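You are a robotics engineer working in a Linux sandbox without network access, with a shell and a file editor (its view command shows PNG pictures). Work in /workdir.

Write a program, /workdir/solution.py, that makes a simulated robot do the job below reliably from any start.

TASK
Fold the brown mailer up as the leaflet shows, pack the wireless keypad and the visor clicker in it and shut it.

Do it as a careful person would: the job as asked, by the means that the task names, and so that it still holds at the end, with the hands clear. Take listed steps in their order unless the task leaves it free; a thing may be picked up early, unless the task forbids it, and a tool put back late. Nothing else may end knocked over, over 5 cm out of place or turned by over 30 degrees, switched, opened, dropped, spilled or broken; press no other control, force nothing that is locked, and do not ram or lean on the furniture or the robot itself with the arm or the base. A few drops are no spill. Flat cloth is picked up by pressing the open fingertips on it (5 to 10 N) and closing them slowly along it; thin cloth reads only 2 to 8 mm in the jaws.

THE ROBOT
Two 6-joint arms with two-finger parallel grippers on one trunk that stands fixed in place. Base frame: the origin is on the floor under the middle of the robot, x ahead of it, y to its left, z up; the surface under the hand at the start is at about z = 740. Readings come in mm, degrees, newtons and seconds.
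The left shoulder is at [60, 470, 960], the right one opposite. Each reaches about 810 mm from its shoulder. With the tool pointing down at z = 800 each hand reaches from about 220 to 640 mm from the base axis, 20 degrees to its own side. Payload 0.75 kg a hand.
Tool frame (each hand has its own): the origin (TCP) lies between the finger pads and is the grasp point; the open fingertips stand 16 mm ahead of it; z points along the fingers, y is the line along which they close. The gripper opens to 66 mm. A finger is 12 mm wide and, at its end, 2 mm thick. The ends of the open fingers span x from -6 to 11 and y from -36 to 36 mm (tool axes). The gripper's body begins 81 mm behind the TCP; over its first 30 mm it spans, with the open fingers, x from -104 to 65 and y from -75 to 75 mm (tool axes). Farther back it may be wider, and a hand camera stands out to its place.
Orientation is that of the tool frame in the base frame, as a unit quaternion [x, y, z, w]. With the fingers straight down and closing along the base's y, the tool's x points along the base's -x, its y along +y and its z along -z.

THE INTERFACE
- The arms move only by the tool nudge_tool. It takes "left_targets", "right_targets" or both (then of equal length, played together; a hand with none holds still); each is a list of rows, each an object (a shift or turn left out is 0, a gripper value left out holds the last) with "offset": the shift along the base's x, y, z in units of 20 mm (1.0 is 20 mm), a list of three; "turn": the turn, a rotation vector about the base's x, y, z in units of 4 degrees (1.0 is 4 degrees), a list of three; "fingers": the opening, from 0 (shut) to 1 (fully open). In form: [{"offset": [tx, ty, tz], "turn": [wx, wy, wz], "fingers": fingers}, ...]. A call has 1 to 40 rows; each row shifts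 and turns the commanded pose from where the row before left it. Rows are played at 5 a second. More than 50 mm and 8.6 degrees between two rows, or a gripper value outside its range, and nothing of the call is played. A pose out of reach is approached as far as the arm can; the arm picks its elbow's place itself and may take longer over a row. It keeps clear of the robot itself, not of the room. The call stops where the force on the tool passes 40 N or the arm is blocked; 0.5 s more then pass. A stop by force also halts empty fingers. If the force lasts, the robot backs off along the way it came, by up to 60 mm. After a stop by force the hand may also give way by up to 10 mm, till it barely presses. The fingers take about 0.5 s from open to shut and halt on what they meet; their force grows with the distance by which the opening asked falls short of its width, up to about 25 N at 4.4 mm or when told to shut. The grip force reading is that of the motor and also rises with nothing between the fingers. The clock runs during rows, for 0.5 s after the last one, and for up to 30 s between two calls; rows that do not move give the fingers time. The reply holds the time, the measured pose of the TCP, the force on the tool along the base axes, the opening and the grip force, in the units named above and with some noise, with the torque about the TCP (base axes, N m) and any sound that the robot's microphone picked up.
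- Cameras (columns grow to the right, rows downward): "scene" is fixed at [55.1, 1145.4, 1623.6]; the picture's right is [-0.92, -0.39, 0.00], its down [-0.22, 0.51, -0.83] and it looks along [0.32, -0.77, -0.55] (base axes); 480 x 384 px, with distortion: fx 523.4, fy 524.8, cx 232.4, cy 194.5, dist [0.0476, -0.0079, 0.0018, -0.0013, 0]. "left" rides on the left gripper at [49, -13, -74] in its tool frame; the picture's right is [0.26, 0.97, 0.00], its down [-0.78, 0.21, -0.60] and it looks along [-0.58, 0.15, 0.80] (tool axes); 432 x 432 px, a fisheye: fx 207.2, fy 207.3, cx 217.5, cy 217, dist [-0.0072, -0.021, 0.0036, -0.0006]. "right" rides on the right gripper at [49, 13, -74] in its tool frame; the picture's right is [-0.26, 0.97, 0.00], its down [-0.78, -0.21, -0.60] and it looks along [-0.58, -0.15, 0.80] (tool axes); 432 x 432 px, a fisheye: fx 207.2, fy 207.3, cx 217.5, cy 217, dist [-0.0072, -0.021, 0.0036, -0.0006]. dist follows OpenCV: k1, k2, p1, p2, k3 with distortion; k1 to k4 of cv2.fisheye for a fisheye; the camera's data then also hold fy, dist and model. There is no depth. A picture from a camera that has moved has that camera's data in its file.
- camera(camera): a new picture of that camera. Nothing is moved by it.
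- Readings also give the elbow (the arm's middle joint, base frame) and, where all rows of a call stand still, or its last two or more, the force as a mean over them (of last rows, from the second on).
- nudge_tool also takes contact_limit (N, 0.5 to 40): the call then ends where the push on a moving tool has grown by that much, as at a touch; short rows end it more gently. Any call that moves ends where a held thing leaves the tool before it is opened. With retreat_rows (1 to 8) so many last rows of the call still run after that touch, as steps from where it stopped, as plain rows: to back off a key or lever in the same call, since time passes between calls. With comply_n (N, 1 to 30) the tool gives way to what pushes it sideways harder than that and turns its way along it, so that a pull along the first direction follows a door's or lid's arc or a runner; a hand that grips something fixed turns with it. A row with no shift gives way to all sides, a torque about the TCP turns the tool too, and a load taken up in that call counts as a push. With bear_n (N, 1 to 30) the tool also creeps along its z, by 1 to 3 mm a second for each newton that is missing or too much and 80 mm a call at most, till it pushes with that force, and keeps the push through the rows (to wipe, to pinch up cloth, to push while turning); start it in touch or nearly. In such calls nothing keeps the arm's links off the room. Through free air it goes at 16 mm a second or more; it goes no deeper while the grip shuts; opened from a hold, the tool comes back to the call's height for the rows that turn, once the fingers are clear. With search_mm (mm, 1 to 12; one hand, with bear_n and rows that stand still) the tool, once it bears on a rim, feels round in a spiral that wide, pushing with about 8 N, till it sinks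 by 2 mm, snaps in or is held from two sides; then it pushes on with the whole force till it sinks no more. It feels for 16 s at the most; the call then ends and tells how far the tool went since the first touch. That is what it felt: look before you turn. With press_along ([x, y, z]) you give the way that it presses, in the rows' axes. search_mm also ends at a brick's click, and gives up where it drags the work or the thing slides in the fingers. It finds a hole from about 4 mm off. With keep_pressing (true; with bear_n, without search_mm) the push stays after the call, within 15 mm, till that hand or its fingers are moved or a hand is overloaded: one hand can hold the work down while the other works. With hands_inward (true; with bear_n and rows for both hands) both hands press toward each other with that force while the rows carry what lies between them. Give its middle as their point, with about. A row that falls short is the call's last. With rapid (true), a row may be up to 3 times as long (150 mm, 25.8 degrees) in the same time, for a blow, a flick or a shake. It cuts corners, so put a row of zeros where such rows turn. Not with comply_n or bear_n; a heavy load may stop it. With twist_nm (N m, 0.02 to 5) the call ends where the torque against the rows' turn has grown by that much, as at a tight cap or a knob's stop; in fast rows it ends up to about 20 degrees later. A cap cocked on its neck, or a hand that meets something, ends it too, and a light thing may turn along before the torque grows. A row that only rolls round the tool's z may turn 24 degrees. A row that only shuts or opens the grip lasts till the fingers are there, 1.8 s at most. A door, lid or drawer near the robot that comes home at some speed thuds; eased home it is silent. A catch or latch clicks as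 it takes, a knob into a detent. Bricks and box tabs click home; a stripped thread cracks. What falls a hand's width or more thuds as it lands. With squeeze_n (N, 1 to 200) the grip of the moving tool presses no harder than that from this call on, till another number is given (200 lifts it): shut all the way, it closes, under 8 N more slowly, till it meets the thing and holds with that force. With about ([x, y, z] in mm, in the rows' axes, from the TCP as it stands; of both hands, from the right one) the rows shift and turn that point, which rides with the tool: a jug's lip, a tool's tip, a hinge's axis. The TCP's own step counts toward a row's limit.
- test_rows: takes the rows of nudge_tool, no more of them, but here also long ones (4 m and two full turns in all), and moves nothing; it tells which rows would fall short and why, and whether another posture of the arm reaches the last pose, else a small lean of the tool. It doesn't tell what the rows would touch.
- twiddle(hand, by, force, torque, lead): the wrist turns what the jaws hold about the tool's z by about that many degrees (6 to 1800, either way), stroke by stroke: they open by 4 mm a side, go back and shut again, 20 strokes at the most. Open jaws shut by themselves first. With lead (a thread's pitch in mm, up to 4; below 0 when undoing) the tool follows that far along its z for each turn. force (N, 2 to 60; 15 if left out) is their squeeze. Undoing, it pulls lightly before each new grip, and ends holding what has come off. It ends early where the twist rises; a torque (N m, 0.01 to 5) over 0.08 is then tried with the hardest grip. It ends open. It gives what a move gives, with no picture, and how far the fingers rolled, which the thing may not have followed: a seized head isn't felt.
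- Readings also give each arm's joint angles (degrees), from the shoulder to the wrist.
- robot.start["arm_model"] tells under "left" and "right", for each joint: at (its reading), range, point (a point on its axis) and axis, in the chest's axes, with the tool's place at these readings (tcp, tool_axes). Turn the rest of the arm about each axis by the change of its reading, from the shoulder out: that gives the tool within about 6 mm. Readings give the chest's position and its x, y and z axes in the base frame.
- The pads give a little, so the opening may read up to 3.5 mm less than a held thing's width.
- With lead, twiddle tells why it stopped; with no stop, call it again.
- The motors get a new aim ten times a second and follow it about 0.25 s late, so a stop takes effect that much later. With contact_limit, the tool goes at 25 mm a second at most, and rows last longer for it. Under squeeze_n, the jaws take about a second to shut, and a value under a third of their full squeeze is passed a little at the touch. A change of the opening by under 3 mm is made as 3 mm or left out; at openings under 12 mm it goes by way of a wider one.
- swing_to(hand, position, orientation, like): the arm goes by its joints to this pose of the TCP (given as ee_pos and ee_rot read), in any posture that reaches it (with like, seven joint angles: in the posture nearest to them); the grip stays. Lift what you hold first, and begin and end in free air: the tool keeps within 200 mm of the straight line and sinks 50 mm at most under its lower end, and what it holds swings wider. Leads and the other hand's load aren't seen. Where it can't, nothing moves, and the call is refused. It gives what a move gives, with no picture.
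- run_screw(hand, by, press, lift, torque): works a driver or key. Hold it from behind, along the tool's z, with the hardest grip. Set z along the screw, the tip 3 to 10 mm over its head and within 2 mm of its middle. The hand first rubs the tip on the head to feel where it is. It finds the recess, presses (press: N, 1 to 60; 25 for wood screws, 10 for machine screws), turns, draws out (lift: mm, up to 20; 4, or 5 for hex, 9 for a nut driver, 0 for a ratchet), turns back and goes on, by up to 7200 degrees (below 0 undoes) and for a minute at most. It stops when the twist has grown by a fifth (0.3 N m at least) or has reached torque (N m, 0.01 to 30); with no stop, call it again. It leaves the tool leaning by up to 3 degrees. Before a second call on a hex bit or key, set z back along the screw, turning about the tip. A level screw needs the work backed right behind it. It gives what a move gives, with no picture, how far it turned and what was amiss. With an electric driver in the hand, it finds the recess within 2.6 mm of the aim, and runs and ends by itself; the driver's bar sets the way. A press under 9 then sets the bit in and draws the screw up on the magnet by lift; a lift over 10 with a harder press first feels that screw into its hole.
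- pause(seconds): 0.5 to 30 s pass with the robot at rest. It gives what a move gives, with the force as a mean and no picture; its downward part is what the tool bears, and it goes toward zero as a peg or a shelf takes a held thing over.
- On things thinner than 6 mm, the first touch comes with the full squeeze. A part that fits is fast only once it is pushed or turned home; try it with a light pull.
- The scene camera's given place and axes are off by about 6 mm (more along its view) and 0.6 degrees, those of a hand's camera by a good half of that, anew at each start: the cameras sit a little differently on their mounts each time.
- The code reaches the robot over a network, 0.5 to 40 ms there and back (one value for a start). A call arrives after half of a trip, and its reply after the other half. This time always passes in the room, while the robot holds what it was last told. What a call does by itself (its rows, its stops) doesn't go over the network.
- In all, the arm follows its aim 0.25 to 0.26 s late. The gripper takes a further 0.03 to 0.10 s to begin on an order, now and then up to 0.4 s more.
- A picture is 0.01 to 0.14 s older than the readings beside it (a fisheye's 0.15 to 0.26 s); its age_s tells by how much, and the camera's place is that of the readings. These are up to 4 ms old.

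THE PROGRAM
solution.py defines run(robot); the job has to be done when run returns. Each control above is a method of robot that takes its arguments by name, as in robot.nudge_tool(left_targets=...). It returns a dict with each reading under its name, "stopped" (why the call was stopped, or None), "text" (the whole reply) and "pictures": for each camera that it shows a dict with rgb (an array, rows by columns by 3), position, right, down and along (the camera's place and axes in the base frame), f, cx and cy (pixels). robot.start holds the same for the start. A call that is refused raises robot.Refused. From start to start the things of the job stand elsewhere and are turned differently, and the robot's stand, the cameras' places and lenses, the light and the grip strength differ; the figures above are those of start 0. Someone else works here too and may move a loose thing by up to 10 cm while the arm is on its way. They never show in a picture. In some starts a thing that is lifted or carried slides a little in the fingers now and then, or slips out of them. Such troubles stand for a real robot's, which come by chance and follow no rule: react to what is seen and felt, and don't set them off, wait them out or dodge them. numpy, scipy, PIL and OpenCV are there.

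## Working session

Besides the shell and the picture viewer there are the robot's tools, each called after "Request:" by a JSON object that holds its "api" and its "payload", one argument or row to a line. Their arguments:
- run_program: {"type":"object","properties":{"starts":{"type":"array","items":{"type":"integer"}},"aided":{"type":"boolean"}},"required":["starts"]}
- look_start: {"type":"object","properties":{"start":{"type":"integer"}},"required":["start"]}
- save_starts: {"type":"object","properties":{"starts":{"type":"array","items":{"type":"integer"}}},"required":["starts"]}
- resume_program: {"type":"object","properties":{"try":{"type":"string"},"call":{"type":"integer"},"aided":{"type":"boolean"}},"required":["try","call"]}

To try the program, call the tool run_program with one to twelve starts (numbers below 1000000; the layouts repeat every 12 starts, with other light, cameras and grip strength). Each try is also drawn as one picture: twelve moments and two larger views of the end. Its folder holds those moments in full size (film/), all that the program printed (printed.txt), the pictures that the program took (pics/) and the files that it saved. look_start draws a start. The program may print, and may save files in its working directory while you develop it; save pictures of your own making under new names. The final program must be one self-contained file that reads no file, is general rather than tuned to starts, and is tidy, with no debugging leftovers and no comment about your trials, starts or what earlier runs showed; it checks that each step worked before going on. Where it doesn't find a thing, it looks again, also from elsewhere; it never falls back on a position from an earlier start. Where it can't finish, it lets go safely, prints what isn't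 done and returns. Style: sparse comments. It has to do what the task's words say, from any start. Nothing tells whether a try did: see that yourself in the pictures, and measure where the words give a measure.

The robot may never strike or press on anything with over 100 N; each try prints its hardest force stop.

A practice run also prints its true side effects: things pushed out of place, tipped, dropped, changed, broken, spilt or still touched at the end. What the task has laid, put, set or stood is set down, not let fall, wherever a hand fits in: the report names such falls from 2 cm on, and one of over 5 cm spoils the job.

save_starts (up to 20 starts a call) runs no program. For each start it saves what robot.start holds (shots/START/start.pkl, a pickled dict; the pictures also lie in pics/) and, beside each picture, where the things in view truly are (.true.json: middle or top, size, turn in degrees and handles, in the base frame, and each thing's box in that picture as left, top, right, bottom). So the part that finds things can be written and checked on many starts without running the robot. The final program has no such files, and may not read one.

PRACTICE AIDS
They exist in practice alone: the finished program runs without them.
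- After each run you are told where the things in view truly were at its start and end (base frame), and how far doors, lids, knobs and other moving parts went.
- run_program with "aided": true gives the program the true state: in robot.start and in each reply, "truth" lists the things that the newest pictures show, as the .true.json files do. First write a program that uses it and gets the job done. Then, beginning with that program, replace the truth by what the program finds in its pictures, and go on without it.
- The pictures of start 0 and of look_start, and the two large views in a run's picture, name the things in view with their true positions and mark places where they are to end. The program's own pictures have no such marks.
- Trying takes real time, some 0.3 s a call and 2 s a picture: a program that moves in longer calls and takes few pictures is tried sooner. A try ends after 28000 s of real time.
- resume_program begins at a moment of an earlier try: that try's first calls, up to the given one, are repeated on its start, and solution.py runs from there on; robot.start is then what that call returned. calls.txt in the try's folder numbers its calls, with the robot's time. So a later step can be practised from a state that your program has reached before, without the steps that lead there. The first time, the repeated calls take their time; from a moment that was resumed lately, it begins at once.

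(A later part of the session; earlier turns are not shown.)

```bash
cd /workdir && cat src/g_world.py src/h_touch.py src/i_find.py src/j_look.py
```

```text
# ---------------------------------------------------- moving in free air

PLATE_X, PLATE_Z = 188.0, 850.0
PARK = np.array([25, 5, 95, 0, 75, 25.0])


class World:
    """What is known of the table top, and ways through it."""

    def __init__(self, hands):
        self.hands = hands
        self.M, self.angles = None, {}
        self.obstacles = {}

    def frames(self, **more):
        return unfold(self.M, {**self.angles, **more})

    def room(self, hand, other=None):
        """A function that gives the clearance of a posture from the furniture and the other arm."""
        arm, mate = self.hands[hand], self.hands[OTHER[hand]]
        fixed = list(self.obstacles.values()) + (arm_parts(mate, mate.goal) if other is None else other)
        points = surface(fixed)

        def clearance(parts):
            P = surface(parts)
            plate = np.maximum(P[:, 0] - PLATE_X, P[:, 2] - PLATE_Z).min()
            return min(plate, surface(parts[2:])[:, 2].min() - TABLE, gap_to(parts, points), gap_to(fixed, P))

        return clearance

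    def travel(self, hand, q, margin=14.0):
        """Goes to a posture through free air, by way of other postures if need be."""
        arm, room, card = self.hands[hand], self.room(hand), card_points(self.frames())

        def clearance(q):
            parts = arm_parts(arm, q)
            return min(room(parts), gap_to(parts, card), surface(parts[:2])[:, 2].min() - TABLE)

        def free(a, b):
            n = int(np.abs((b - a) * (9, 9, 7, 3, 4, 2)).sum() / 14) + 1
            for t in sorted(np.arange(1, n + 1) / n, key=lambda t: (t * 8) % 1):
                p = a + t * (b - a)
                need = min([margin] + [gap - 2 + 0.2 * np.abs((p - end) * (9, 9, 7, 3, 4, 2)).sum() for end, gap in ends])
                if clearance(p) < need:
                    return False
            return True

        def near(q):
            T = arm.pose_at(q)
            way = rng.uniform(0, 90) * UP - rng.uniform(0, 70) * T[:3, 2] + rng.normal(0, 25, 3) * (tries > 6)
            return arm.solve(shifted(T, way))

        start, rng = arm.goal, np.random.default_rng(0)
        ends = [(end, clearance(end)) for end in (start, q)]
        forth, back, route = [[start]], [[q]], [q] if free(start, q) else None
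        for tries in range(120):
            if route:
                break
            mine, theirs = (forth, back) if tries % 2 == 0 else (back, forth)
            branch = mine[rng.integers(len(mine))]
            via = near(branch[-1])
            if via is not None and tries > 12 and rng.random() < 0.4:
                via += rng.random() * (PARK - via) * (1, 1, 1, 1, 1, 0)
            if via is not None and free(branch[-1], via):
                mine.append(branch + [via])
                link = next((other for other in theirs if free(via, other[-1])), None)
                if link:
                    route = (mine[-1] + link[::-1] if mine is forth else link + mine[-1][::-1])[1:]
        if not route:
            raise Trouble(f"the {hand} hand finds no free way")
        path = [p for a, b in zip([start] + route, route) for p in self.hands.arc(hand, b, a)]
        self.hands.run({hand: path})
        if arm.lost:
            self.hands.swing(hand, q)


# ------------------------------------------------------ touching the card
# Strokes are planned in the mailer's frame as if the right hand worked and the left one held.

def finger_tip(R, opening, way):
    """The pad's end of the finger that stands farthest along a way."""
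    return TIP + (0, opening / 2 * np.sign(R[:, 1] @ way), 0)


def arc_point(crease, way, angle, r):
    return np.asarray(crease, float) + r * (cos(angle) * np.asarray(way, float) + sin(angle) * UP)


def row_at(table, u):
    return [np.interp(u, np.arange(len(table)), column) for column in table.T]


class Folder(World):
    """Reaching for the card, holding it and pushing it."""

    worker, holder = "right", "left"

    def employ(self, hand):
        self.worker, self.holder = hand, OTHER[hand]

    @property
    def frame(self):
        return self.M @ np.diag([SIDE[self.worker], 1, 1, 1])

    def placed(self, T):
        return self.frame @ T @ np.diag([1, SIDE[self.worker], 1, 1])

    def planned(self, T):
        return inv(self.frame) @ T @ np.diag([1, SIDE[self.worker], 1, 1])

    def named(self, name):
        side, _, rest = name.partition(" ")
        return OTHER[side] + " " + rest if rest and self.worker == "left" else name

    def mirrored(self, angles):
        return {self.named(name): angle for name, angle in angles.items()}

    def angle(self, name):
        return self.angles.get(self.named(name), 0.0)

    def rate(self, hand, steps, opening=0.0, touch=(), room=None):
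        """The least clearance along steps of (pose, crease angles); the fingers may meet the touched panels."""
        arm, room, worst, last = self.hands[hand], room or self.room(hand), FAR, None
        touch = [self.named(name) for name in touch]
        path = [arm.solve(self.placed(T), 3) for T, _ in steps]
        for q, (_, angles) in zip(path, steps):
            if q is None or last is not None and np.abs(q - last).max() > 170:
                return -np.inf
            parts, frames, last = arm_parts(arm, q, opening), self.frames(**self.mirrored(angles)), q
            worst = min(worst, room(parts), gap_to(parts[:2], card_points(frames, touch)) + 3,
                        gap_to(parts[2:7], card_points(frames)) - 3, q[4], 1.5 * (163 - q[2]), 3 * (q[2] - 17))
        return worst

    def choose(self, hand, options, plan, opening=0.0, touch=(), enough=3.0):
        """The first option whose plan leaves enough room, or else the roomiest."""
        room, best, most = self.room(hand), None, -7.0
        for option in options:
            gap = self.rate(hand, plan(*option), opening, touch, room)
            if gap > most:
                best, most = option, gap
            if gap >= enough:
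                break
        if best is None:
            raise Trouble(f"the {hand} hand has no room")
        if best != options[0] or most < enough: print('  choose', hand, best, round(most, 1))  # DEV
        return best

    def reach(self, hand, T, back, opening=0.0):
        """Brings a hand exactly to a pose, from a little way back."""
        H = self.hands
        if H[hand].opening != opening:
            if H.grip(hand, opening) > opening + 1.7 and not opening:
                raise Trouble(f"the {hand} hand has caught something")
        self.travel(hand, H.joint_path(hand, [self.placed(shifted(T, back))])[0])
        H.move(hand, self.placed(T), 8)
        H.settle(hand)

    def go(self, hand, poses, step=8.0, forces=None, openings=None):
        """Moves through poses, with a force exerted and an opening at each."""
        H, path, extras = self.hands, [], [np.r_[self.hands[hand].push, self.hands[hand].opening]]
        for i, T in enumerate(poses):
            line = H.line(hand, self.placed(T), step, path[-1] if path else None)
            path += line
            extra = np.r_[self.frame[:3, :3] @ (np.zeros(3) if forces is None else forces[i]),
                          H[hand].opening if openings is None else openings[i]]
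            extras += list(np.linspace(extras[-1], extra, len(line) + 1)[1:])
        extras = np.array(extras[1:])
        return H.follow(hand, path, 1, pushes=extras[:, :3], openings=extras[:, 3])

    def bear(self, hand, T, newtons, back=(0, 0, 30)):
        """Sets the shut fingers on something and presses down."""
        self.reach(hand, shifted(T, 5 * UP), back)
        if not self.hands.touch(hand):
            raise Trouble(f"the {hand} hand does not feel what it is to press")
        self.hands.press(hand, newtons)

    def hold(self, x, y, tilt, toward, roll, newtons=21):
        """Holds the mailer down by its floor."""
        def plan(tilt, toward, roll):
            return [(tip_against(np.array([x, y, CARD]), -UP, lean(tilt, toward, roll)), {})]

        options = stances((tilt, tilt + 5, tilt - 5), (toward, toward - 10, toward + 10), (roll, roll - 15, roll + 15))
        self.bear(self.holder, plan(*self.choose(self.holder, options, plan, 0.0, ["floor"]))[0][0], newtons)

    def let_go(self, hand):
        self.hands.press(hand, 0)
        self.hands.move(hand, shifted(self.hands[hand].target, 25 * UP), 8)

    def park(self, *hands):
        for hand in sorted(hands, key=lambda h: self.hands[h].push.any()):
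            if self.hands[hand].push.any():
                self.let_go(hand)
            if np.abs(self.hands[hand].goal - PARK).max() > 1:
                self.travel(hand, PARK)

    def fingertip(self, hand, way):
        T = self.planned(self.hands[hand].T)
        return at(T, finger_tip(T[:3, :3], self.hands[hand].opening, way))

    def hook(self, crease, way, length, top, stance):
        """Lifts a flap off the table by the friction of a finger's pad on its edge, and lets it go again."""
        H, hand, way = self.hands, self.worker, np.asarray(way, float)
        self.reach(hand, hook_pose(crease, way, stance, 0, length + 3, 7), 35 * UP, 66.0)
        down = 6 * UP * H.touch(hand, most=14)
        z = max(self.fingertip(hand, way)[2], -4)
        self.go(hand, [hook_pose(crease, way, stance, 0, r, z) for r in (length + 1, length - 2)], 2, [-down - 3 * way, -down - 13 * way])
        a = self.fingertip(hand, way) - crease  # DEV
        angles = np.r_[0, 1.5, 3, np.linspace(6, top, 8)]
        self.go(hand, [hook_pose(crease, way, stance, a, length - 2, z) for a in angles], 6,
                [arc_point(0, way, a, -9) + arc_point(0, way, a + 90, a / 18) for a in angles])
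        p = self.fingertip(hand, way) - crease; print(f'  hook z {z:.1f} in {a @ way - length:.1f} up {np.hypot(p @ way, p[2] - z) - length:.1f}', down[2])  # DEV
        self.go(hand, [hook_pose(crease, way, stance, top, length + 7, z), hook_pose(crease, way, stance, 30, length + 26, z, 10)])


FINGERS = surface([(Solid(*FINGER.slices, step=2.0), T) for _, T in hand_parts(np.eye(4), 0)[:2]])


def behind(angles, name, xy, R):
    """The pose in which the shut fingers, their tip at a place of the blank, meet a panel's outer face."""
    F = unfold(np.eye(4), angles)[name]
    T = tip_at(at(F, (*xy, 0)), R)
    P = at(inv(F) @ T, FINGERS)
    return shifted(T, -F[:3, 2] * P[depth_in(PANELS[name][3], P[:, :2]) > 0, 2].max(initial=0))


def behind_edge(angle, length, pitch, depth):
    """The angle and radius of a fingertip whose face, at a pitch, bears on a flap's edge."""
    slant = min(angle + pitch, 90)
    r, lag = length - 3 - depth * sin(slant), depth * cos(slant) + CARD / 2
    return angle - heading((r, lag)), np.hypot(r, lag)


def shove_pose(crease, way, stance, angle, length, pitch=14.0, depth=14.0, opening=66.0):
    """The open hand with its outer finger behind a flap's edge."""
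    return hook_pose(crease, way, stance, *behind_edge(angle, length, pitch, depth), CARD / 2, pitch, opening)


def hook_pose(crease, way, stance, angle, r, z=0.0, pitch=None, opening=66.0):
    """The open hand with its outer fingertip on an arc round a crease. A stance is a lean along the crease and a roll."""
    sideways, roll = stance
    pitch = 9 + 0.35 * min(angle, 32) if pitch is None else pitch
    R = turn(np.cross(UP, way) * pitch) @ turn(np.multiply(way, sideways)) @ lean(0, heading(np.negative(way)), roll)
    return tip_at(arc_point(crease, way, angle, r) + z * UP, R, finger_tip(R, opening, way))


# The back wall's angle: the fork's slope against it, its slant toward the lid and how far its roll trails.
FORK = np.array([(0, 30, 0, 0), (10, 30, 0, 9), (20, 27, 0, 6), (40, 20, 8, 5), (60, 10, 14, 5), (70, 3, 18, 2),
                 (85, -6, 21, 0), (105, -8, 22, 3), (112, -8, 23, 7), (132, -13, 28, 33)], float)


def fork_pose(angle, opening=66.0, x=74.0, r=45.0):
    """The right hand, coming from the side, with one finger under the back wall."""
    slope, slant, trail = [np.interp(angle, FORK[:, 0], column) for column in FORK.T[1:]]
    along, face, across = [arc_point(0, (0, 1, 0), angle + a, 1) for a in (0, 90, 90 - trail)]
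    R = aim(-cos(slope) * (sin(slant) * along + (cos(slant), 0, 0)) - sin(slope) * face, across)
    return tip_at(r * along - CARD / 2 * face + (x, HALF_Y, CARD / 2), R, finger_tip(R, opening, -face))


SIDE_CREASES = ("right outer", "right top", "right inner")

# The side wall's three creases, the tool's tilt, and the room left behind the outer wall.
RAISE = np.array([(0, 2, 10, 30), (15, 6, 25, 30), (45, 6, 25, 33), (70, 6, 25, 36), (90, 6, 25, 40)], float)
CURL = np.array([(50, 2, 18, 48), (90, 4, 22, 45), (91, 14, 32, 42), (90, 45, 35, 38), (75, 70, 35, 34)], float)
ROLL = np.array([(50, 42, 18, 14, 40), (68, 55, 30, 14, 22), (86, 72, 35, 12, 6), (90, 82, 40, 6, 2),
                 (90, 88, 48, 0, 1), (90, 90, 56, -5, 4)], float)


def side_angles(row):
    return dict(zip(SIDE_CREASES, row))


def inner_face(row):
    return arc_point(0, (1, 0, 0), sum(row[:3]) + 90, 1)


def curl_pose(rise, top, inner, tilt, r=None, slant=0.0, roll=90.0, y=0.0):
    """The shut hand with its leading finger on the inner wall: on its face at a radius, or else behind its edge."""
    F, R = unfold(np.eye(4), side_angles((rise, top, inner)))["right inner"], rot(1, tilt) @ rot(0, slant) @ lean(0, 180, roll)
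    out = R[:, 1] * np.sign(R[0, 1])
    if r:
        lead = at(F, (156.3 + r, y, 0))
    else:
        lead = arc_point(at(F, (156.3, y, CARD / 2)), (1, 0, 0), *behind_edge(rise + top + inner, 58.7, tilt - 21, 13))
    lead += out * 2 * (out @ F[:3, 2] < 0)
    lead[2] = max(lead[2], 5)
    return tip_at(lead, R)


def roll_pose(rise, top, inner, tilt, slack, r=48.0, slant=12.0, y=-8.0):
    """The pose and opening with one finger on the inner wall and the other behind the outer one."""
    T, F = curl_pose(rise, top, inner, tilt, r, slant, -90, y), unfold(np.eye(4), side_angles([rise]))["right outer"]
    out = T[:3, 1] * np.sign(T[0, 1])
    opening = np.clip((F[:3, 3] - at(T, TIP)) @ F[:3, 2] / min(out @ F[:3, 2], -0.01) + slack, 0, 64)
    return shifted(T, out * opening / 2), opening


def ear_press_pose(back, R, r=40.0):
    """The shut fingers lying across the sloping edge of the far back ear."""
    edge = at(unfold(np.eye(4), {"back": back, "left back ear": 88})["left back ear"], (-85 - r, 132 - 0.625 * r, CARD / 2))
    return tip_at(edge + 5.5 * UP, R, TIP - (0, 0, 12))


# ------------------------------------------------ finding things on the table

CELL = 4.0
GRID_X, GRID_Y = np.arange(40, 1100, CELL), np.arange(-720, 900, CELL)
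GRID = np.stack(np.meshgrid(GRID_X, GRID_Y, [TABLE], indexing="ij"), -1)[:, :, 0]
LEAFLET = Solid((0, -210, 210, -97, 97), (265, -210, 210, -3, 3), step=20.0)
ROUND_LEAFLET = Solid((0, -218, 218, -105, 105), (273, -218, 218, -9, 9), step=20.0)

# Size, and the print on the top face as patches of (x, y, width, length, grey).
ITEMS = {"clicker": ((40, 72, 17), [(0, 0, 39, 71, 0.25), (0, 21.5, 27, 12.5, 0.9), (0, 5, 27, 12.5, 0.9), (0, -23, 26, 4, 0.55)]),
         "keypad": ((46, 114, 18), [(0, 0, 46, 114, 1.0), (0, -39, 35, 12, 0.42)]
                    + [(x, y, 10, 11, 0.48) for x in (-12.5, 0, 12.5) for y in (26.5, 11.5, -3.5, -18.5)])}


def from_above(view, layer, points, dark=0.36):
    """A layer of a picture at points in the room, and where the picture shows them."""
    pixels = view.project(points)
    steep = unit(view.T[:3, 3] - points)[..., 2] > 0.3
    return view.sample(layer, pixels), view.inside(pixels, 6) & steep & (view.sample(view.light, pixels) > dark * view.white)


def patch(x, y, radius, cell, z=0.0):
    steps = np.arange(-radius, radius + 0.1, cell)
    return np.stack(np.meshgrid(x + steps, y + steps, [TABLE + z], indexing="ij"), -1)[:, :, 0]


def correlate(image, kernel):
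    return cv2.filter2D(image.astype(np.float32), -1, kernel.astype(np.float32), borderType=cv2.BORDER_CONSTANT)


def middle_value(layers, seen):
    """The median over the pictures that show each point, and how many do."""
    count = np.sum(seen, 0)
    ranked = np.sort(np.where(seen, layers, 1e6), 0)
    low, high = [np.take_along_axis(ranked, np.maximum(k, 0)[None], 0)[0] for k in ((count - 1) // 2, count // 2)]
    return (low + high) / 2 * (count > 0), count


def guess_blank(view):
    """The place at which the flat blank best covers what is brown in a picture."""
    warm, seen = from_above(view, view.warm, GRID[::2, ::2])
    brown = np.where(seen, np.clip((warm - np.percentile(warm[seen], 30)) / 0.06 - 1, -1, 1), 0)
    best = (-np.inf, None)
    for yaw in range(-180, 180, 5):
        shape = np.zeros((81, 81), np.uint8)
        for _, _, _, outline in PANELS.values():
            cv2.fillConvexPoly(shape, (outline @ rot(2, yaw)[:2, :2].T / (2 * CELL) + 40.5)[:, ::-1].astype(int), 1)
        kernel = 1.7 * shape - 0.7 * cv2.dilate(shape, np.ones((7, 7)))
        score = correlate(brown, kernel) * (norm(GRID[::2, ::2, :2], axis=2) < 650)
        i, j = np.unravel_index(score.argmax(), score.shape)
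        best = max(best, (score[i, j] / np.abs(kernel).sum(), (GRID_X[2 * i], GRID_Y[2 * j], yaw)))
    return best


def off_blank(M, points):
    """How far points lie outside the flat blank."""
    xy = at(inv(M), points)[..., :2]
    return -np.max([depth_in(outline, xy) for _, _, _, outline in PANELS.values()], 0)


def find_table(views, M):
    """The outline of the table top, and the place of the leaflet that takes a bite out of it."""
    away, tints, seens = off_blank(M, GRID), [], []
    for view in views:
        tint, seen = from_above(view, np.log(view.smooth + 5) @ np.float32([1, -1.5, 0.5]), GRID)
        ring = seen & (away > 12) & (away < 60)
        if ring.sum() > 200:
            tints.append(tint - np.median(tint[ring]))
            seens.append(seen)
    tint, count = middle_value(tints, seens)
    free = cv2.morphologyEx(((np.abs(tint) < 0.026) & (count > 0)).astype(np.uint8), cv2.MORPH_OPEN, np.ones((5, 5)))
    labels = cv2.connectedComponents(free)[1]
    free = np.isin(labels, labels[(away < 30) & (labels > 0)])
    corners = GRID[free][:, :2]
    outline = corners[ConvexHull(corners).vertices]
    free |= away < 10
    bite = ~free & (depth_in(outline, GRID[..., :2]) > 12)
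    best, window = (-np.inf, None), patch(0, 0, 260, CELL)
    for yaw in np.arange(-180, 0, 1.5):
        out = (np.abs(window @ rot(2, yaw))[..., :2] - LEAFLET.high[:2]).max(-1)
        score = correlate(bite, out < 0) + correlate(free, np.where(out < 0, -1.0, out < 20))
        i, j = np.unravel_index(score.argmax(), score.shape)
        best = max(best, (score[i, j], (GRID_X[i], GRID_Y[j], yaw)))
    return outline, on_table(*best[1])


def printed(name, xy, blur):
    """The grey of an item's top face, and of the table round it."""
    grey = np.full(xy.shape[:-1], 0.6)
    for x, y, w, h, tone in ITEMS[name][1]:
        share = np.clip(0.5 - (np.abs(xy - (x, y)) - (w / 2, h / 2)) / (2 * blur), 0, 1).prod(-1)
        grey += share * (tone - grey)
    return grey


def likeness(name, view, place, cell=1.5):
    """How well a picture shows an item's top face at a place (x, y, yaw, height)."""
    w, h, _ = ITEMS[name][0]
    P = np.stack(np.meshgrid(np.arange(-w / 2, w / 2 + 0.1, cell), np.arange(-h / 2, h / 2 + 0.1, cell), [place[3]]), -1)[:, :, 0]
    light, seen = from_above(view, view.light, at(on_table(*place[:3]), P), 0)
    return np.corrcoef(light.ravel(), printed(name, P[..., :2], 1.8).ravel())[0, 1] if seen.all() and light.std() > 1 else 0.0


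def seek_item(name, views, points):
    """The best matches for an item, either way round, in a grid of points at the height of its top."""
    cell, (w, h, _) = points[1, 0, 0] - points[0, 0, 0], ITEMS[name][0]
    layers, seens = zip(*[from_above(view, view.light / view.white, points, 0.12) for view in views])
    light, count = middle_value(layers, seens)
    found, window = [], patch(0, 0, 72, cell)
    for yaw in range(-180, 180, 8):
        xy = (window @ rot(2, yaw))[..., :2]
        mask = (np.abs(xy) < (w / 2 + 6, h / 2 + 6)).all(-1)
        kernel = printed(name, xy, cell)
        kernel = unit(((kernel - kernel[mask].mean()) * mask).ravel()).reshape(mask.shape)
        spread = correlate(light ** 2, mask) - correlate(light, mask) ** 2 / mask.sum()
        score = correlate(light, kernel) / np.sqrt(np.abs(spread) + 1e-3 * mask.sum()) * (count > 0)
        i, j = np.unravel_index(score.argmax(), score.shape)
        found.append((score[i, j], (*points[i, j, :2], yaw)))
    best = max(found)[1]
    return best, max(f for f in found if abs(wrap(f[1][2] - best[2])) > 90)[1]


def find_item(name, views, around=None, radius=150):
    """An item's place (x, y, yaw) on the table, or None."""
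    z, fits = ITEMS[name][0][2], []
    for first in seek_item(name, views, GRID + z * UP if around is None else patch(*around[:2], radius, 2.5, z)):
        best = sorted(views, key=lambda view: -likeness(name, view, (*first, z), 3))[:4]
        fits.append(minimize(lambda x: -np.mean([likeness(name, view, (*x, z)) for view in best]), first, method="Nelder-Mead",
                             options={"initial_simplex": first + 3 * np.tri(4, 3, -1), "xatol": 0.2, "fatol": 0.002}))
    fit = min(fits, key=lambda fit: fit.fun)
    print('item', name, fit.x, [float(round(-f.fun, 2)) for f in fits])  # DEV
    return fit.x if -fit.fun > 0.7 else None


# ---------------------------------------------------------- keeping track

SURVEY = np.array([(55, 8, 74, 0, 92, 55), (42, 0, 85, 0, 58, 25), (30, -3, 90, 0, 80, 30), (5, -3, 90, 0, 80, 5)], float)
BLOCKS = {name: Solid((0, -w / 2, w / 2, -l / 2, l / 2), (h, -w / 2, w / 2, -l / 2, l / 2), step=8.0)
          for name, ((w, l, h), _) in ITEMS.items()}


def showing_blank(views, place):
    """Those views whose cameras can be located against the flat blank."""
    frames, good = unfold(on_table(*place), {}), []
    for view in views:
        believed = view.T
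        count, share = locate_camera(view, frames)
        view.T = believed
        good += [view] * bool(count > 90 and share > 0.6)
    return good


class Watcher(Folder):
    """Finding the things and following the mailer's shape."""

    table, scene = None, None

    def look_round(self, shift=0.0):
        H, views = self.hands, []
        for q in SURVEY - (shift, 0, 0, 0, 0, shift):
            H.run({h: H.arc(h, q) for h in HANDS}, 2)
            views += [H.look(h) for h in HANDS]
        return views

    def calibrate_on(self, views, place):
        place, residual = calibrate(self.hands, showing_blank(views, place), place)
        for view in views:
            view.T = self.hands.camera_pose(view, self.hands[view.camera].error)
        self.M = on_table(*place)
        self.table, leaflet = find_table(views, self.M)
        self.obstacles["leaflet"] = ROUND_LEAFLET, leaflet
        return place, residual

    def survey(self):
        """Finds the blank, the table, the leaflet and the items, and calibrates the arms on the blank."""
        H = self.hands
        for h in HANDS:
            H.swing(h, np.r_[min(H[h].angles[0], 50), SURVEY[-1, 1:5], min(H[h].angles[5], 50)])
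        for shift in (0, 8, 25):
            views = self.look_round(shift)
            guesses = sorted(map(guess_blank, views[:6]), reverse=True)
            place = next((place for _, place in guesses if len(showing_blank(views, place)) >= 3), None)
            if place is None:
                continue
            place, _ = self.calibrate_on(views, place)
            for h in HANDS:
                room = self.room(h)
                for q in viewpoints(H[h], self.M, 9, lambda q: room(arm_parts(H[h], q)) > 24):
                    self.travel(h, q, 22)
                    H.send({h: [H[h].told]}, 1)
                    views.append(H.look(h))
                self.travel(h, PARK, 22)
            place, residual = self.calibrate_on(views, place)
            print('calibrated', place, round(residual, 2), len(views))  # DEV
            if residual < 0.55 and len(showing_blank(views[8:], place)) >= 11:
                for name in ITEMS:
                    self.note(name, find_item(name, views))
                return
        raise Trouble("the flat mailer is not to be seen")

    def note(self, name, place):
        self.obstacles.pop(name, None)
        if place is not None:
            self.obstacles[name] = BLOCKS[name], on_table(*place)

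    def whereabouts(self, name):
        """Where an item was last seen; if it is lost, it is sought all over the table."""
        for shift in (0, 20):
            if name not in self.obstacles:
                for h in HANDS:
                    self.travel(h, SURVEY[-1])
                self.note(name, find_item(name, self.look_round(shift)))
        if name not in self.obstacles:
            raise Trouble(f"the {name} is not to be seen")
        return self.obstacles[name][1]

    def views(self):
        views = [self.hands.look(h) for h in HANDS]
        if self.scene is not None:
            views.append(self.hands.look("scene"))
            views[-1].T = self.scene
        return views

    def see_blank(self):
        """Finds the flat blank anew, and the scene camera's place by it."""
        self.scene = None
        views = self.views()
        fits = [fit_mailer(views, self.M, {}, reaches=(20, 12, 6, 3, 2))]
        if fits[0][2] < 0.6:
            fits += [fit_mailer(views, on_table(*guess_blank(view)[1]), {}, reaches=(20, 12, 6, 3, 2)) for view in views]
        self.M, _, share = max(fits, key=lambda fit: fit[2])
        if share < 0.4:
            raise Trouble("the flat mailer is not to be seen")
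        scene = self.hands.look("scene")
        count, share = locate_camera(scene, self.frames(), 12)
        self.scene = scene.T if count > 120 and share > 0.55 else None
        print('blank', self.M[:2, 3], round(heading(self.M[:, 0]), 1), 'scene', count, round(share, 2))  # DEV

    def see(self, *free):
        self.M, self.angles, _ = fit_mailer(self.views(), self.M, self.angles, [self.named(name) for name in free])
```

```bash
cd /workdir && cat src/k_move.py src/l_fold.py src/z_run.py
```

```text
# ------------------------------------------- moving the blank and the items

SPOT = np.array([388.0, -22.0, -91.0])  # where both arms reach all of the blank's flaps
OUTLINE = RIM_POINT[::3]
SLIDE_POINTS = (125, 0), (70, -10), (112, 85), (100, 178), (40, 175)
BARE_SPOT = {"clicker": -11.0, "keypad": 42.0}  # where, along its top, an item has no keys
BACK_HOOK = (104, HALF_Y, 0), (0, 1, 0), 58, 44, (0, -90)
FRONT_HOOK = (-22, -HALF_Y, 0), (0, -1, 0), 61, 58, (0, -90)
SIDE_HOOK = (153, 0, 0), (1, 0, 0), 62, 50, (0, 90)


def low_hand_points():
    """Where the hands come close to the table while they fold."""
    poses = [fork_pose(0, 66, x, 44) for x in (150, 110, 72)]
    poses += [hook_pose(crease, way, stance, 0, length + 12) for crease, way, length, _, stance in (BACK_HOOK, FRONT_HOOK, SIDE_HOOK)]
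    P = np.vstack([surface(hand_parts(T, 66)) for T in poses])
    P = P[P[:, 2] < 27] * (1, 1, 0)
    return np.vstack([P, P[np.abs(P[:, 1]) < 50] * (-1, 1, 1)])


def outward(hand, point, tilt, swivel=0.0, roll=0.0):
    """The tool, leaning away from its shoulder."""
    return lean(tilt, heading(point - shoulder(hand)) + swivel * SIDE[hand], roll * SIDE[hand])


def grip_pose(name, flip, pitch, cant=0.0, along=0.0, depth=11.0):
    """The tool across an item's width, in the item's frame."""
    R = rot(1, cant) @ rot(2, 90 + flip) @ DOWN @ rot(1, pitch)
    return tip_at(rot(2, flip) @ (0, along, ITEMS[name][0][2] - depth), R)


class Mover(Watcher):
    """Making room to work."""

    def on_top(self, points):
        return depth_in(self.table, points[..., :2])

    def work_spot(self):
        """The place near the ideal one that is best for the leaflet and the table's edges."""
        leaflet = self.obstacles["leaflet"][1]
        elbowroom = np.array([(x, 135, 110) for x in range(-330, 331, 30)])
        crease, way, length, top, stance = BACK_HOOK
        farthest = hook_pose(crease, way, stance, top, length + 7)

        def cost(shift):
            M = on_table(*(SPOT + shift))
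            card, hands = LEAFLET.gap(leaflet, at(M, OUTLINE)), LEAFLET.gap(leaflet, at(M, elbowroom))
            walls = self.on_top(at(M, [(-84, 0, 0), (84, 0, 0), (0, -40, 0)])).min()
            fork = self.on_top(at(M, (150, 100, 0)))
            q = self.hands["right"].solve(M @ farthest)
            elbow = 0 if q is None else q[2]
            short = np.maximum([(20 - card) / 4, (10 - hands) / 18, (45 - walls) / 15, (30 - fork) / 15, (36 - elbow) / 5], 0)
            return (short ** 2).sum() + (np.divide(shift, (13, 28, 2.5)) ** 2).sum()

        return on_table(*(SPOT + min(product(range(-18, 15, 4), range(-24, 43, 6), (-4, -2, 0, 2)), key=cost)))

    def slide_path(self, target):
        """Places of the blank on its way to a target, clear of the leaflet and well on the table."""
        leaflet, ts = self.obstacles["leaflet"][1], np.linspace(0, 1, 17)

        def path(bulge):
            return [shifted(between(self.M, target, t), sin(180 * t) * bulge) for t in ts]

        def cost(bulge):
            places = path(bulge)[1:-1]
            gap = min(LEAFLET.gap(leaflet, at(M, OUTLINE)) for M in places)
            support = min(self.on_top(at(M, (0, 30, 0))) for M in places)
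            return norm(bulge) + 8 * max(15 - gap, 0) + 3 * max(60 - support, 0)

        return path(min((rot(2, a) @ (r, 0, 0) for r in (0, 20, 40, 70) for a in range(0, 360, 45)), key=cost))

    def slide(self, path):
        """Drags the flat blank with a fingertip of each hand."""
        H, places, offers = self.hands, path[::4], {}
        self.employ("right")
        for h in HANDS:
            room, offers[h] = self.room(h, []), []
            for xy, tilt, swivel, roll in stances(SLIDE_POINTS, (20, 33, 45), (0, 35), (0, 30, -30)):
                point = np.array([SIDE[h] * xy[0], xy[1], CARD])
                R = outward(h, at(places[2], point), tilt, swivel, roll)
                poses = [tip_against(at(M, point), -UP, R) for M in places]
                if min(self.on_top(at(M, point)) for M in places) > 15 and all(H[h].solve(T, 5) is not None for T in poses):
                    parts = [arm_parts(H[h], H[h].solve(T), 0) for T in poses]
                    if min(map(room, parts)) > 8 and abs(R[2, 1]) < 0.5:
                        offers[h].append((point, R, parts))
        for pair in stances(*[range(len(offers[h])) for h in HANDS]):
            (a, _, left), (b, _, right) = grips = [offers[h][i] for h, i in zip(HANDS, pair)]
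            if norm(a - b) > 160 and all(gap_between(A, B) > 20 for A, B in zip(left, right)):
                break
        else:
            raise Trouble("the hands cannot slide the mailer")
        print('slide', a, b, pair)  # DEV
        for h, (point, R, _) in zip(HANDS, grips):
            self.bear(h, self.planned(tip_against(at(self.M, point), -UP, R)), 10)
        start = {h: H[h].target for h in HANDS}
        steps = [between(A, B, t) for A, B in zip(path, path[1:]) for t in (0.5, 1)]
        H.run({h: H.joint_path(h, [tip_at(at(M @ inv(self.M) @ start[h], TIP), start[h][:3, :3]) for M in steps]) for h in HANDS}, 2)
        self.M = path[-1]
        for h in HANDS:
            self.let_go(h)
        self.park(*HANDS)

    def make_room(self):
        """Brings the blank to where it can be folded, setting aside what lies in the way."""
        target = self.work_spot()
        print('spot', target[:2, 3], round(heading(target[:, 0]), 1))  # DEV
        for _ in range(5):
            self.see_blank()
            miss = inv(target) @ self.M
            there = norm(miss[:2, 3]) < 7 and abs(heading(miss[:, 0])) < 2
            path = [self.M] if there else self.slide_path(target)
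            if not self.clear(path):
                if there:
                    return
                self.slide(path)
        if norm(miss[:2, 3]) > 20 or abs(heading(miss[:, 0])) > 6:
            raise Trouble("the mailer cannot be brought within reach")

    def clear(self, path):
        """Sets aside the items that the blank or the hands would meet. Returns whether there were any."""
        busy = np.vstack([card_points(unfold(M, {}))[::2] for M in path] + [at(path[-1], low_hand_points())])
        busy[:, 2], views, moved = TABLE + 5, [self.hands.look(h) for h in HANDS], False
        for name in ITEMS:
            place = find_item(name, views, self.whereabouts(name)[:2, 3])
            if place is not None:
                self.note(name, place)
            if BLOCKS[name].gap(self.whereabouts(name), busy) < 9:
                self.set_aside(name, busy)
                moved = True
        return moved

    def grips(self, name, place, hand, shapes):
        """The ways in which a hand can take an item that lies at a place."""
        arm, room, card = self.hands[hand], self.room(hand), card_points(self.frames())
        for shape in shapes:
            T = place @ grip_pose(name, *shape)
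            q, above = arm.solve(T, 5), arm.solve(shifted(T, 65 * UP), 4)
            if q is not None and above is not None and q[2] > 20:
                parts = arm_parts(arm, q, 66)
                if min(room(parts), gap_to(parts[2:], card), gap_to(parts[:2], card)) > 3:
                    yield shape

    def pick(self, name, hands, shapes):
        """Lifts an item off the table. Returns the hand and the shape of its grip."""
        H, width = self.hands, ITEMS[name][0][0]
        for _ in range(8):
            place = self.whereabouts(name)
            del self.obstacles[name]
            hand, shape = next(((h, shape) for h in hands for shape in self.grips(name, place, h, shapes)), (None, None))
            self.obstacles[name] = BLOCKS[name], place
            if hand is None:
                self.draw_near(name, hands[0])
                continue
            H.grip(hand, 66.0)
            self.travel(hand, H[hand].solve(shifted(place @ grip_pose(name, *shape), 65 * UP)))
            H.settle(hand, 3.0, 2)
            self.note(name, find_item(name, [H.look(hand)], place[:2, 3]))
            now = self.obstacles.get(name, (None, None))[1]
            if now is None or norm((now - place)[:2, 3]) > 12 or abs(heading((inv(place) @ now)[:, 0])) > 8:
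                continue
            T = now @ grip_pose(name, *shape)
            H.move(hand, shifted(T, 22 * UP))
            H.settle(hand, 1.5, 3)
            H.move(hand, T, 6)
            H.settle(hand, 1.5, 2)
            H.grip(hand, 0.0)
            H.move(hand, shifted(T, 12 * UP), 6)
            if abs(H[hand].width + 1.5 - width) < 4.5:
                H[hand].load = [(self.obstacles.pop(name)[0], inv(grip_pose(name, shape[0], shape[1], 0, *shape[3:])))]
                return hand, shape
            H.move(hand, T, 6)
            H.grip(hand, 66.0)
            H.move(hand, shifted(T, 50 * UP))
        raise Trouble(f"the {name} cannot be picked up")

    def carry(self, hand, name, T):
        """Takes a held item to a pose of the tool. Returns whether it is still held."""
        H = self.hands
        H.move(hand, shifted(H[hand].target, 25 * UP), 8)
        self.travel(hand, H.joint_path(hand, [T])[0])
        if H.grip(hand, 0.0) < ITEMS[name][0][0] - 8:
            H[hand].load = []
        return bool(H[hand].load)

    def set_aside(self, name, busy):
        H, start = self.hands, self.whereabouts(name)
        nearest = min(HANDS, key=lambda h: norm(start[:3, 3] - shoulder(h)))
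        hand, shape = self.pick(name, [nearest], stances((0, 180), (0, 12, -12, 24, -24), (0, 8, -8)))
        block, others = BLOCKS[name], surface(list(self.obstacles.values()))
        busy, spots = np.vstack([busy, card_points(self.frames())]), []
        for x, y, yaw in product(range(230, 680, 12), range(-500, 600, 12), range(0, 180, 30)):
            place = on_table(x, y, yaw)
            if norm(place[:2, 3] - shoulder(hand)[:2]) < 560 and self.on_top(place[:3, 3]) > 32:
                gap = min(block.gap(place, busy[norm(busy - place[:3, 3], axis=1) < 95]), block.gap(place, others) - 10)
                if gap > 9:
                    overhang = max(-self.on_top(at(place, block.points)).min(), -20)
                    spots.append((norm(place[:2, 3] - start[:2, 3]) - 9 * gap + 5 * overhang, (x, y, yaw)))
        shapes = [(flip, shape[1], 0) for flip in (0, 180)]
        spot, shape = next(((spot, shape) for _, spot in sorted(spots) for shape in self.bare_grips(name, on_table(*spot), hand, shapes)),
                           (None, shape))
        T = H[hand].target if spot is None else on_table(*spot) @ grip_pose(name, *shape)
        print('aside', name, spot, shape)  # DEV
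        if spot is None or self.carry(hand, name, shifted(T, 30 * UP)):
            H.move(hand, shifted(T, 5 * UP), 6)
            H.touch(hand)
            self.release(hand, 66.0)
            H.move(hand, shifted(T, 50 * UP))
            self.note(name, spot)
        self.park(hand)

    def bare_grips(self, name, place, hand, shapes):
        load, self.hands[hand].load = self.hands[hand].load, []
        found = list(self.grips(name, place, hand, shapes))
        self.hands[hand].load = load
        return found

    def release(self, hand, opening):
        self.hands.press(hand, 0)
        self.hands.grip(hand, opening)
        self.hands[hand].load = []

    def draw_near(self, name, hand):
        """Drags an item by its top to where a hand can take it."""
        H, place, block = self.hands, self.whereabouts(name), BLOCKS[name]
        point, start = at(place, (0, BARE_SPOT[name], block.high[2])), place[:3, 3]
        del self.obstacles[name]
        things = np.vstack([surface(list(self.obstacles.values())), card_points(self.frames())])
        shapes = stances((0, 180), (0, 12, -12))
        for r, way in product(range(40, 260, 20), range(0, 360, 15)):
            step = rot(2, way) @ (r, 0, 0)
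            if (self.on_top(start + step) > 45 and all(block.gap(shifted(place, t * step), things) > 12 for t in (0.3, 0.6, 1))
                    and all(any(self.grips(name, shifted(place, t * step) @ pose(R=rot(2, a)), hand, shapes)) for t, a in ((0.8, 0), (1, 15), (1, -15)))):
                break
        else:
            raise Trouble(f"the {name} is out of reach")

        def plan(*stance):
            return [(self.planned(tip_against(point + t * step, -UP, outward(hand, point, *stance))), {}) for t in (0, 0.5, 1)]

        first, _, last = plan(*self.choose(hand, stances((30, 42, 54, 62), (0, 25, -25), (0, 25, -25)), plan, enough=12))
        print('draw', name, step)  # DEV
        self.bear(hand, first[0], 5)
        H.move(hand, shifted(H[hand].target, step), 8)
        self.let_go(hand)
        self.obstacles[name] = block, shifted(place, step)


# ------------------------------------------------------ folding the walls

# An ear's angle, and the tilt, heading and roll of the finger that pushes it.
EARS = {"right back ear": np.array([(0, 52, 175, 40), (145, 46, 158, 40)], float),
        "right front ear": np.array([(-45, 28, 198, 66), (30, 50, 177, 66)], float)}
CREEP = 8  # seconds for which a crease is held so that it keeps more of its bend


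class Builder(Mover):
    """Steps two to five of the leaflet."""

    def wait(self, seconds):
        self.hands.take(self.hands.robot.pause(seconds=seconds))

    def lift(self, stroke, creases, least):
        """Hooks a flap up till it stays off the table."""
        for _ in range(7):
            self.hook(*stroke)
            self.see(*creases)
            if sum(map(self.angle, creases)) > least:
                return True
        return False

    def back_wall(self):
        H, hand = self.hands, "right"
        self.employ(hand)
        self.hold(55, -30, 43, 89, 38)
        self.see()
        if not self.lift(BACK_HOOK, ["back"], 6):
            raise Trouble("the back wall does not lift")
        T = fork_pose(0, 66, 146, 44)
        self.reach(hand, shifted(T, 9 * UP), 40 * UP, 66.0)
        H.touch(hand)
        z = max(self.fingertip(hand, -UP)[2], -3) + 1.5
        self.go(hand, [shifted(T, (z + 1) * UP)] + [shifted(fork_pose(0, 66, x, 44), z * UP) for x in (140, 72)], 5)
        for low, high, opening in ((10, 70, 66), (70, 112, 9), (112, 130, 30)):
            H[hand].opening, angles = opening, np.linspace(low, high, 7)
            self.go(hand, [fork_pose(a, opening) for a in angles], 8, [arc_point(0, (0, 1, 0), a + 90, a / 18) for a in angles])
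        self.wait(CREEP)
        T = fork_pose(75, 30)
        self.go(hand, [fork_pose(a, 30) for a in (115, 100, 85)] + [T, shifted(T, (0, 12, 0)), shifted(T, (80, 15, 35))])
        self.angles["back"] = 75.0
        self.see("back")
        self.park(hand)
        self.let_go(self.holder)

    def front_wall(self):
        hand, crease, way, stance = "right", (60, -HALF_Y, 0), (0, -1, 0), (-11, -90)
        self.employ(hand)
        self.hold(-50, -8, 43, -9, 228)
        self.see()
        if not self.lift(FRONT_HOOK, ["front"], 15):
            raise Trouble("the front wall does not lift")
        self.let_go(self.holder)
        self.park(hand)
        self.hold(-15, 33, 30, 37, 140)
        self.see("front")

        def opening(angle):
            return float(np.interp(angle, (100, 130), (66, 30)))

        def shove(angle):
            return shove_pose(crease, way, stance, angle, WALL, min(16, angle / 2.5), 14, opening(angle))

        forth, back = np.linspace(self.angle("front"), 160, 22), np.arange(160, 69, -10)
        self.reach(hand, shifted(shove(forth[0]), (0, -8, 0)), 30 * UP, 66.0)
        self.go(hand, [shove(a) for a in forth], 8, [arc_point(0, way, a + 90, min(a / 20, 6)) for a in forth], [opening(a) for a in forth])
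        self.wait(CREEP)
        self.go(hand, [shove(a) for a in back] + [hook_pose(crease, way, stance, 75, 85, pitch=15)], 8, None, [opening(a) for a in back] + [66])
        self.angles.update({"front": 95.0, "left front ear": -40.0, "right front ear": -40.0})
        self.park(hand, self.holder)
        self.see("front", "back", "left front ear", "right front ear")

    def ear(self, name):
        hand, table, now = self.worker, EARS[name], self.mirrored(self.angles)
        place = 123, (76.5 if "back" in name else -76.5)

        def push(angle, *change):
            R = lean(*np.add([np.interp(angle, table[:, 0], column) for column in table.T[1:]], change))
            return behind({**now, name: angle}, name, place, R)

        def face(angle):
            return unfold(np.eye(4), {**now, name: angle})[name][:3, 2]

        first = self.angle(name)
        change = self.choose(hand, stances((0, -8, -16, 8), (0, -10, 10), (0, -20, 20, -45)),
                             lambda *c: [(push(a, *c), {name: a}) for a in (first, 50, 100, 142)], 0.0, [name], 1.0)
        self.reach(hand, shifted(push(first, *change), -7 * face(first)), np.array([18, 0, 28]) - 3 * face(first))
        angles = np.linspace(first, 142, 18)
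        self.go(hand, [push(a, *change) for a in angles], 8, [face(a) * max(a, 0) / 45 for a in angles])
        self.wait(CREEP)
        self.go(hand, [push(a, *change) for a in np.linspace(142, 65, 8)] + [shifted(push(65, *change), (25, 0, 25))])
        self.angles[self.named(name)] = 84.0
        self.see(name, name.split()[1])

    def ears(self, hand):
        self.park(*HANDS)
        self.employ(hand)
        self.hold(-18, -15, 24, 0, 177, 20)
        self.see()
        for name in EARS:
            self.ear(name)

    @property
    def side(self):
        return [self.angle(name) for name in SIDE_CREASES]

    def curl_side(self):
        """Raises the side's outer wall and gives its top a bend."""
        H, hand = self.hands, self.worker
        self.lift(SIDE_HOOK, SIDE_CREASES, 12)
        rows = [row_at(RAISE, u) for u in np.linspace(0.3 + np.clip((sum(self.side) - 12) / 34, 0, 1), 4, 16)]
        stance = self.choose(hand, stances((0, 10, -10), (90, -90)), lambda *s: [(curl_pose(*row, None, *s), side_angles(row)) for row in rows[::5]]
                             + [(curl_pose(*row, 15, *s), side_angles(row)) for row in CURL], 0.0, SIDE_CREASES, 1.0)
        T = curl_pose(*self.side, 30, None, *stance)
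        self.reach(hand, shifted(T, (8, 0, 0)), (10, 0, 30))
        self.go(hand, [T] + [curl_pose(*row, None, *stance) for row in rows], 6)
        self.wait(4)
        poses = [curl_pose(*row_at(RAISE, u), None, *stance) for u in np.linspace(4, 1.7, 8)]
        self.go(hand, poses + [shifted(poses[-1], (25, 0, 0))])
        self.angles.update(self.mirrored(side_angles((48, 2, 15))))
        self.see(*SIDE_CREASES)
        self.reach(hand, shifted(curl_pose(*self.side, 48, 15, *stance), -6 * inner_face(self.side)), (45, 0, 10))
        rows = [row_at(CURL, u) for u in np.linspace(max(0.1, (self.side[0] - 50) / 40), 4, 17)]
        self.go(hand, [curl_pose(*row, 15, *stance) for row in rows], 4, [inner_face(row) * (4 if i < 4 else 9) for i, row in enumerate(rows)])
        self.wait(CREEP)
        T = self.planned(H[hand].target)
        self.go(hand, [shifted(T, (12, 0, 12)), shifted(T, (60, 0, 25))], 5)
        self.angles.update(self.mirrored(side_angles((50, 40, 15))))

    def hold_upright(self):
        """Holds the mailer by its far back ear, which also pulls the back wall upright."""
        H, hand, R, first = self.hands, self.holder, lean(58, 15, 0), self.angle("back")
        T = ear_press_pose(first, R)
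        self.reach(hand, shifted(T, 6 * UP), (-10, 0, 25))
        H.touch(hand)
        sunk = (at(self.planned(H[hand].T), TIP) - at(T, TIP))[2] * UP
        self.go(hand, [shifted(ear_press_pose(a, R), sunk) for a in np.linspace(first, 88, 8)], 4, [-f * UP for f in np.linspace(6, 9, 8)])
        self.angles["back"] = 90.0

    def roll_side(self):
        """Rolls the inner wall over the ears and pinches it to the outer one."""
        H, hand = self.hands, self.worker
        T, opening = roll_pose(*self.side, 14, 40)
        self.reach(hand, shifted(T, -8 * inner_face(self.side)), 15 * UP - 20 * inner_face(self.side), opening)
        self.go(hand, [T])
        marks = [min(np.interp(sum(self.side) + 15, ROLL[:, :3].sum(1), np.arange(len(ROLL))), 1.9), 2, 3, 5]
        for low, high in zip(marks, marks[1:]):
            poses, openings = zip(*[roll_pose(*row_at(ROLL, u)) for u in np.linspace(low, high, int((high - low) * 4) + 2)[1:]])
            if not self.go(hand, poses, 6, None, openings):
                self.go(hand, poses[-1:], 6, None, openings[-1:])
        self.wait(CREEP)
        T, wide = poses[-1], openings[-1]
        out = T[:3, 1] * np.sign(T[0, 1])
        T = shifted(T, UP * np.clip((at(H[hand].T, TIP) - at(H[hand].target, TIP))[2], -3, 8))
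        for openings in (np.linspace(wide, 22, 4)[1:], (18, 14, 11)):
            self.go(hand, [shifted(T, out * (wide - o) / 2) for o in openings], 3, None, openings)
        H.grip(hand, 0.0)

    def seat_side(self, clicks):
        """Pushes the pinched wall down till its tabs click into their slots."""
        H, hand = self.hands, self.worker
        T = self.planned(H[hand].T)
        for squeeze, newtons in ((10, 20), (200, 28), (7, 16), (14, 28)):
            print('  seat', H[hand].width, H.clicks - clicks)  # DEV
            if H.clicks > clicks:
                break
            H.grip(hand, 0.0, squeeze_n=squeeze)
            self.wait(1)
            H.press(hand, newtons)
            self.wait(2)
            H.press(hand, 0)
        H.grip(hand, 40.0, squeeze_n=200)
        self.go(hand, [shifted(T, 65 * UP)])

    def side_wall(self, hand, first):
        H = self.hands
        self.employ(hand)
        if not first:
            self.hold(-23, -9, 11, 53, 143, 20)
            self.see()
        self.curl_side()
        self.park(hand, self.holder)
        self.see(*SIDE_CREASES, "back", "front")
        if first:
            self.hold_upright()
        else:
            self.bear(self.holder, tip_at(np.array([-76.0, 0, 66]), lean(45, 0, -90)), 12, (-10, 0, 15))
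        clicks = H.clicks
        self.roll_side()
        self.seat_side(clicks)
        self.angles.update(self.mirrored(side_angles((90, 80, 100))))
        self.see(*SIDE_CREASES)
        if sum(self.side) < 260:
            raise Trouble(f"the {hand} side wall does not lock")
        self.bear(hand, tip_at(np.array([76.0, 0, 67]), lean(45, 180, 90)), 15, (10, 0, 15))
        H.press(hand, 28)
        self.wait(1)
        self.angles.update(self.mirrored(side_angles((90, 90, 90))))
        self.park(hand, self.holder)
        self.see("back", "front")


class Job(Builder):
    def steps(self):
        return [("find the things", self.survey),
                ("bring the mailer within reach", self.make_room),
                ("raise the back wall", self.back_wall),
                ("raise the front wall", self.front_wall),
                ("turn the left ears in", self.ears, "left"),
                ("turn the right ears in", self.ears, "right"),
                ("roll the right side wall in", self.side_wall, "right", True),
                ("roll the left side wall in", self.side_wall, "left", False)]
```

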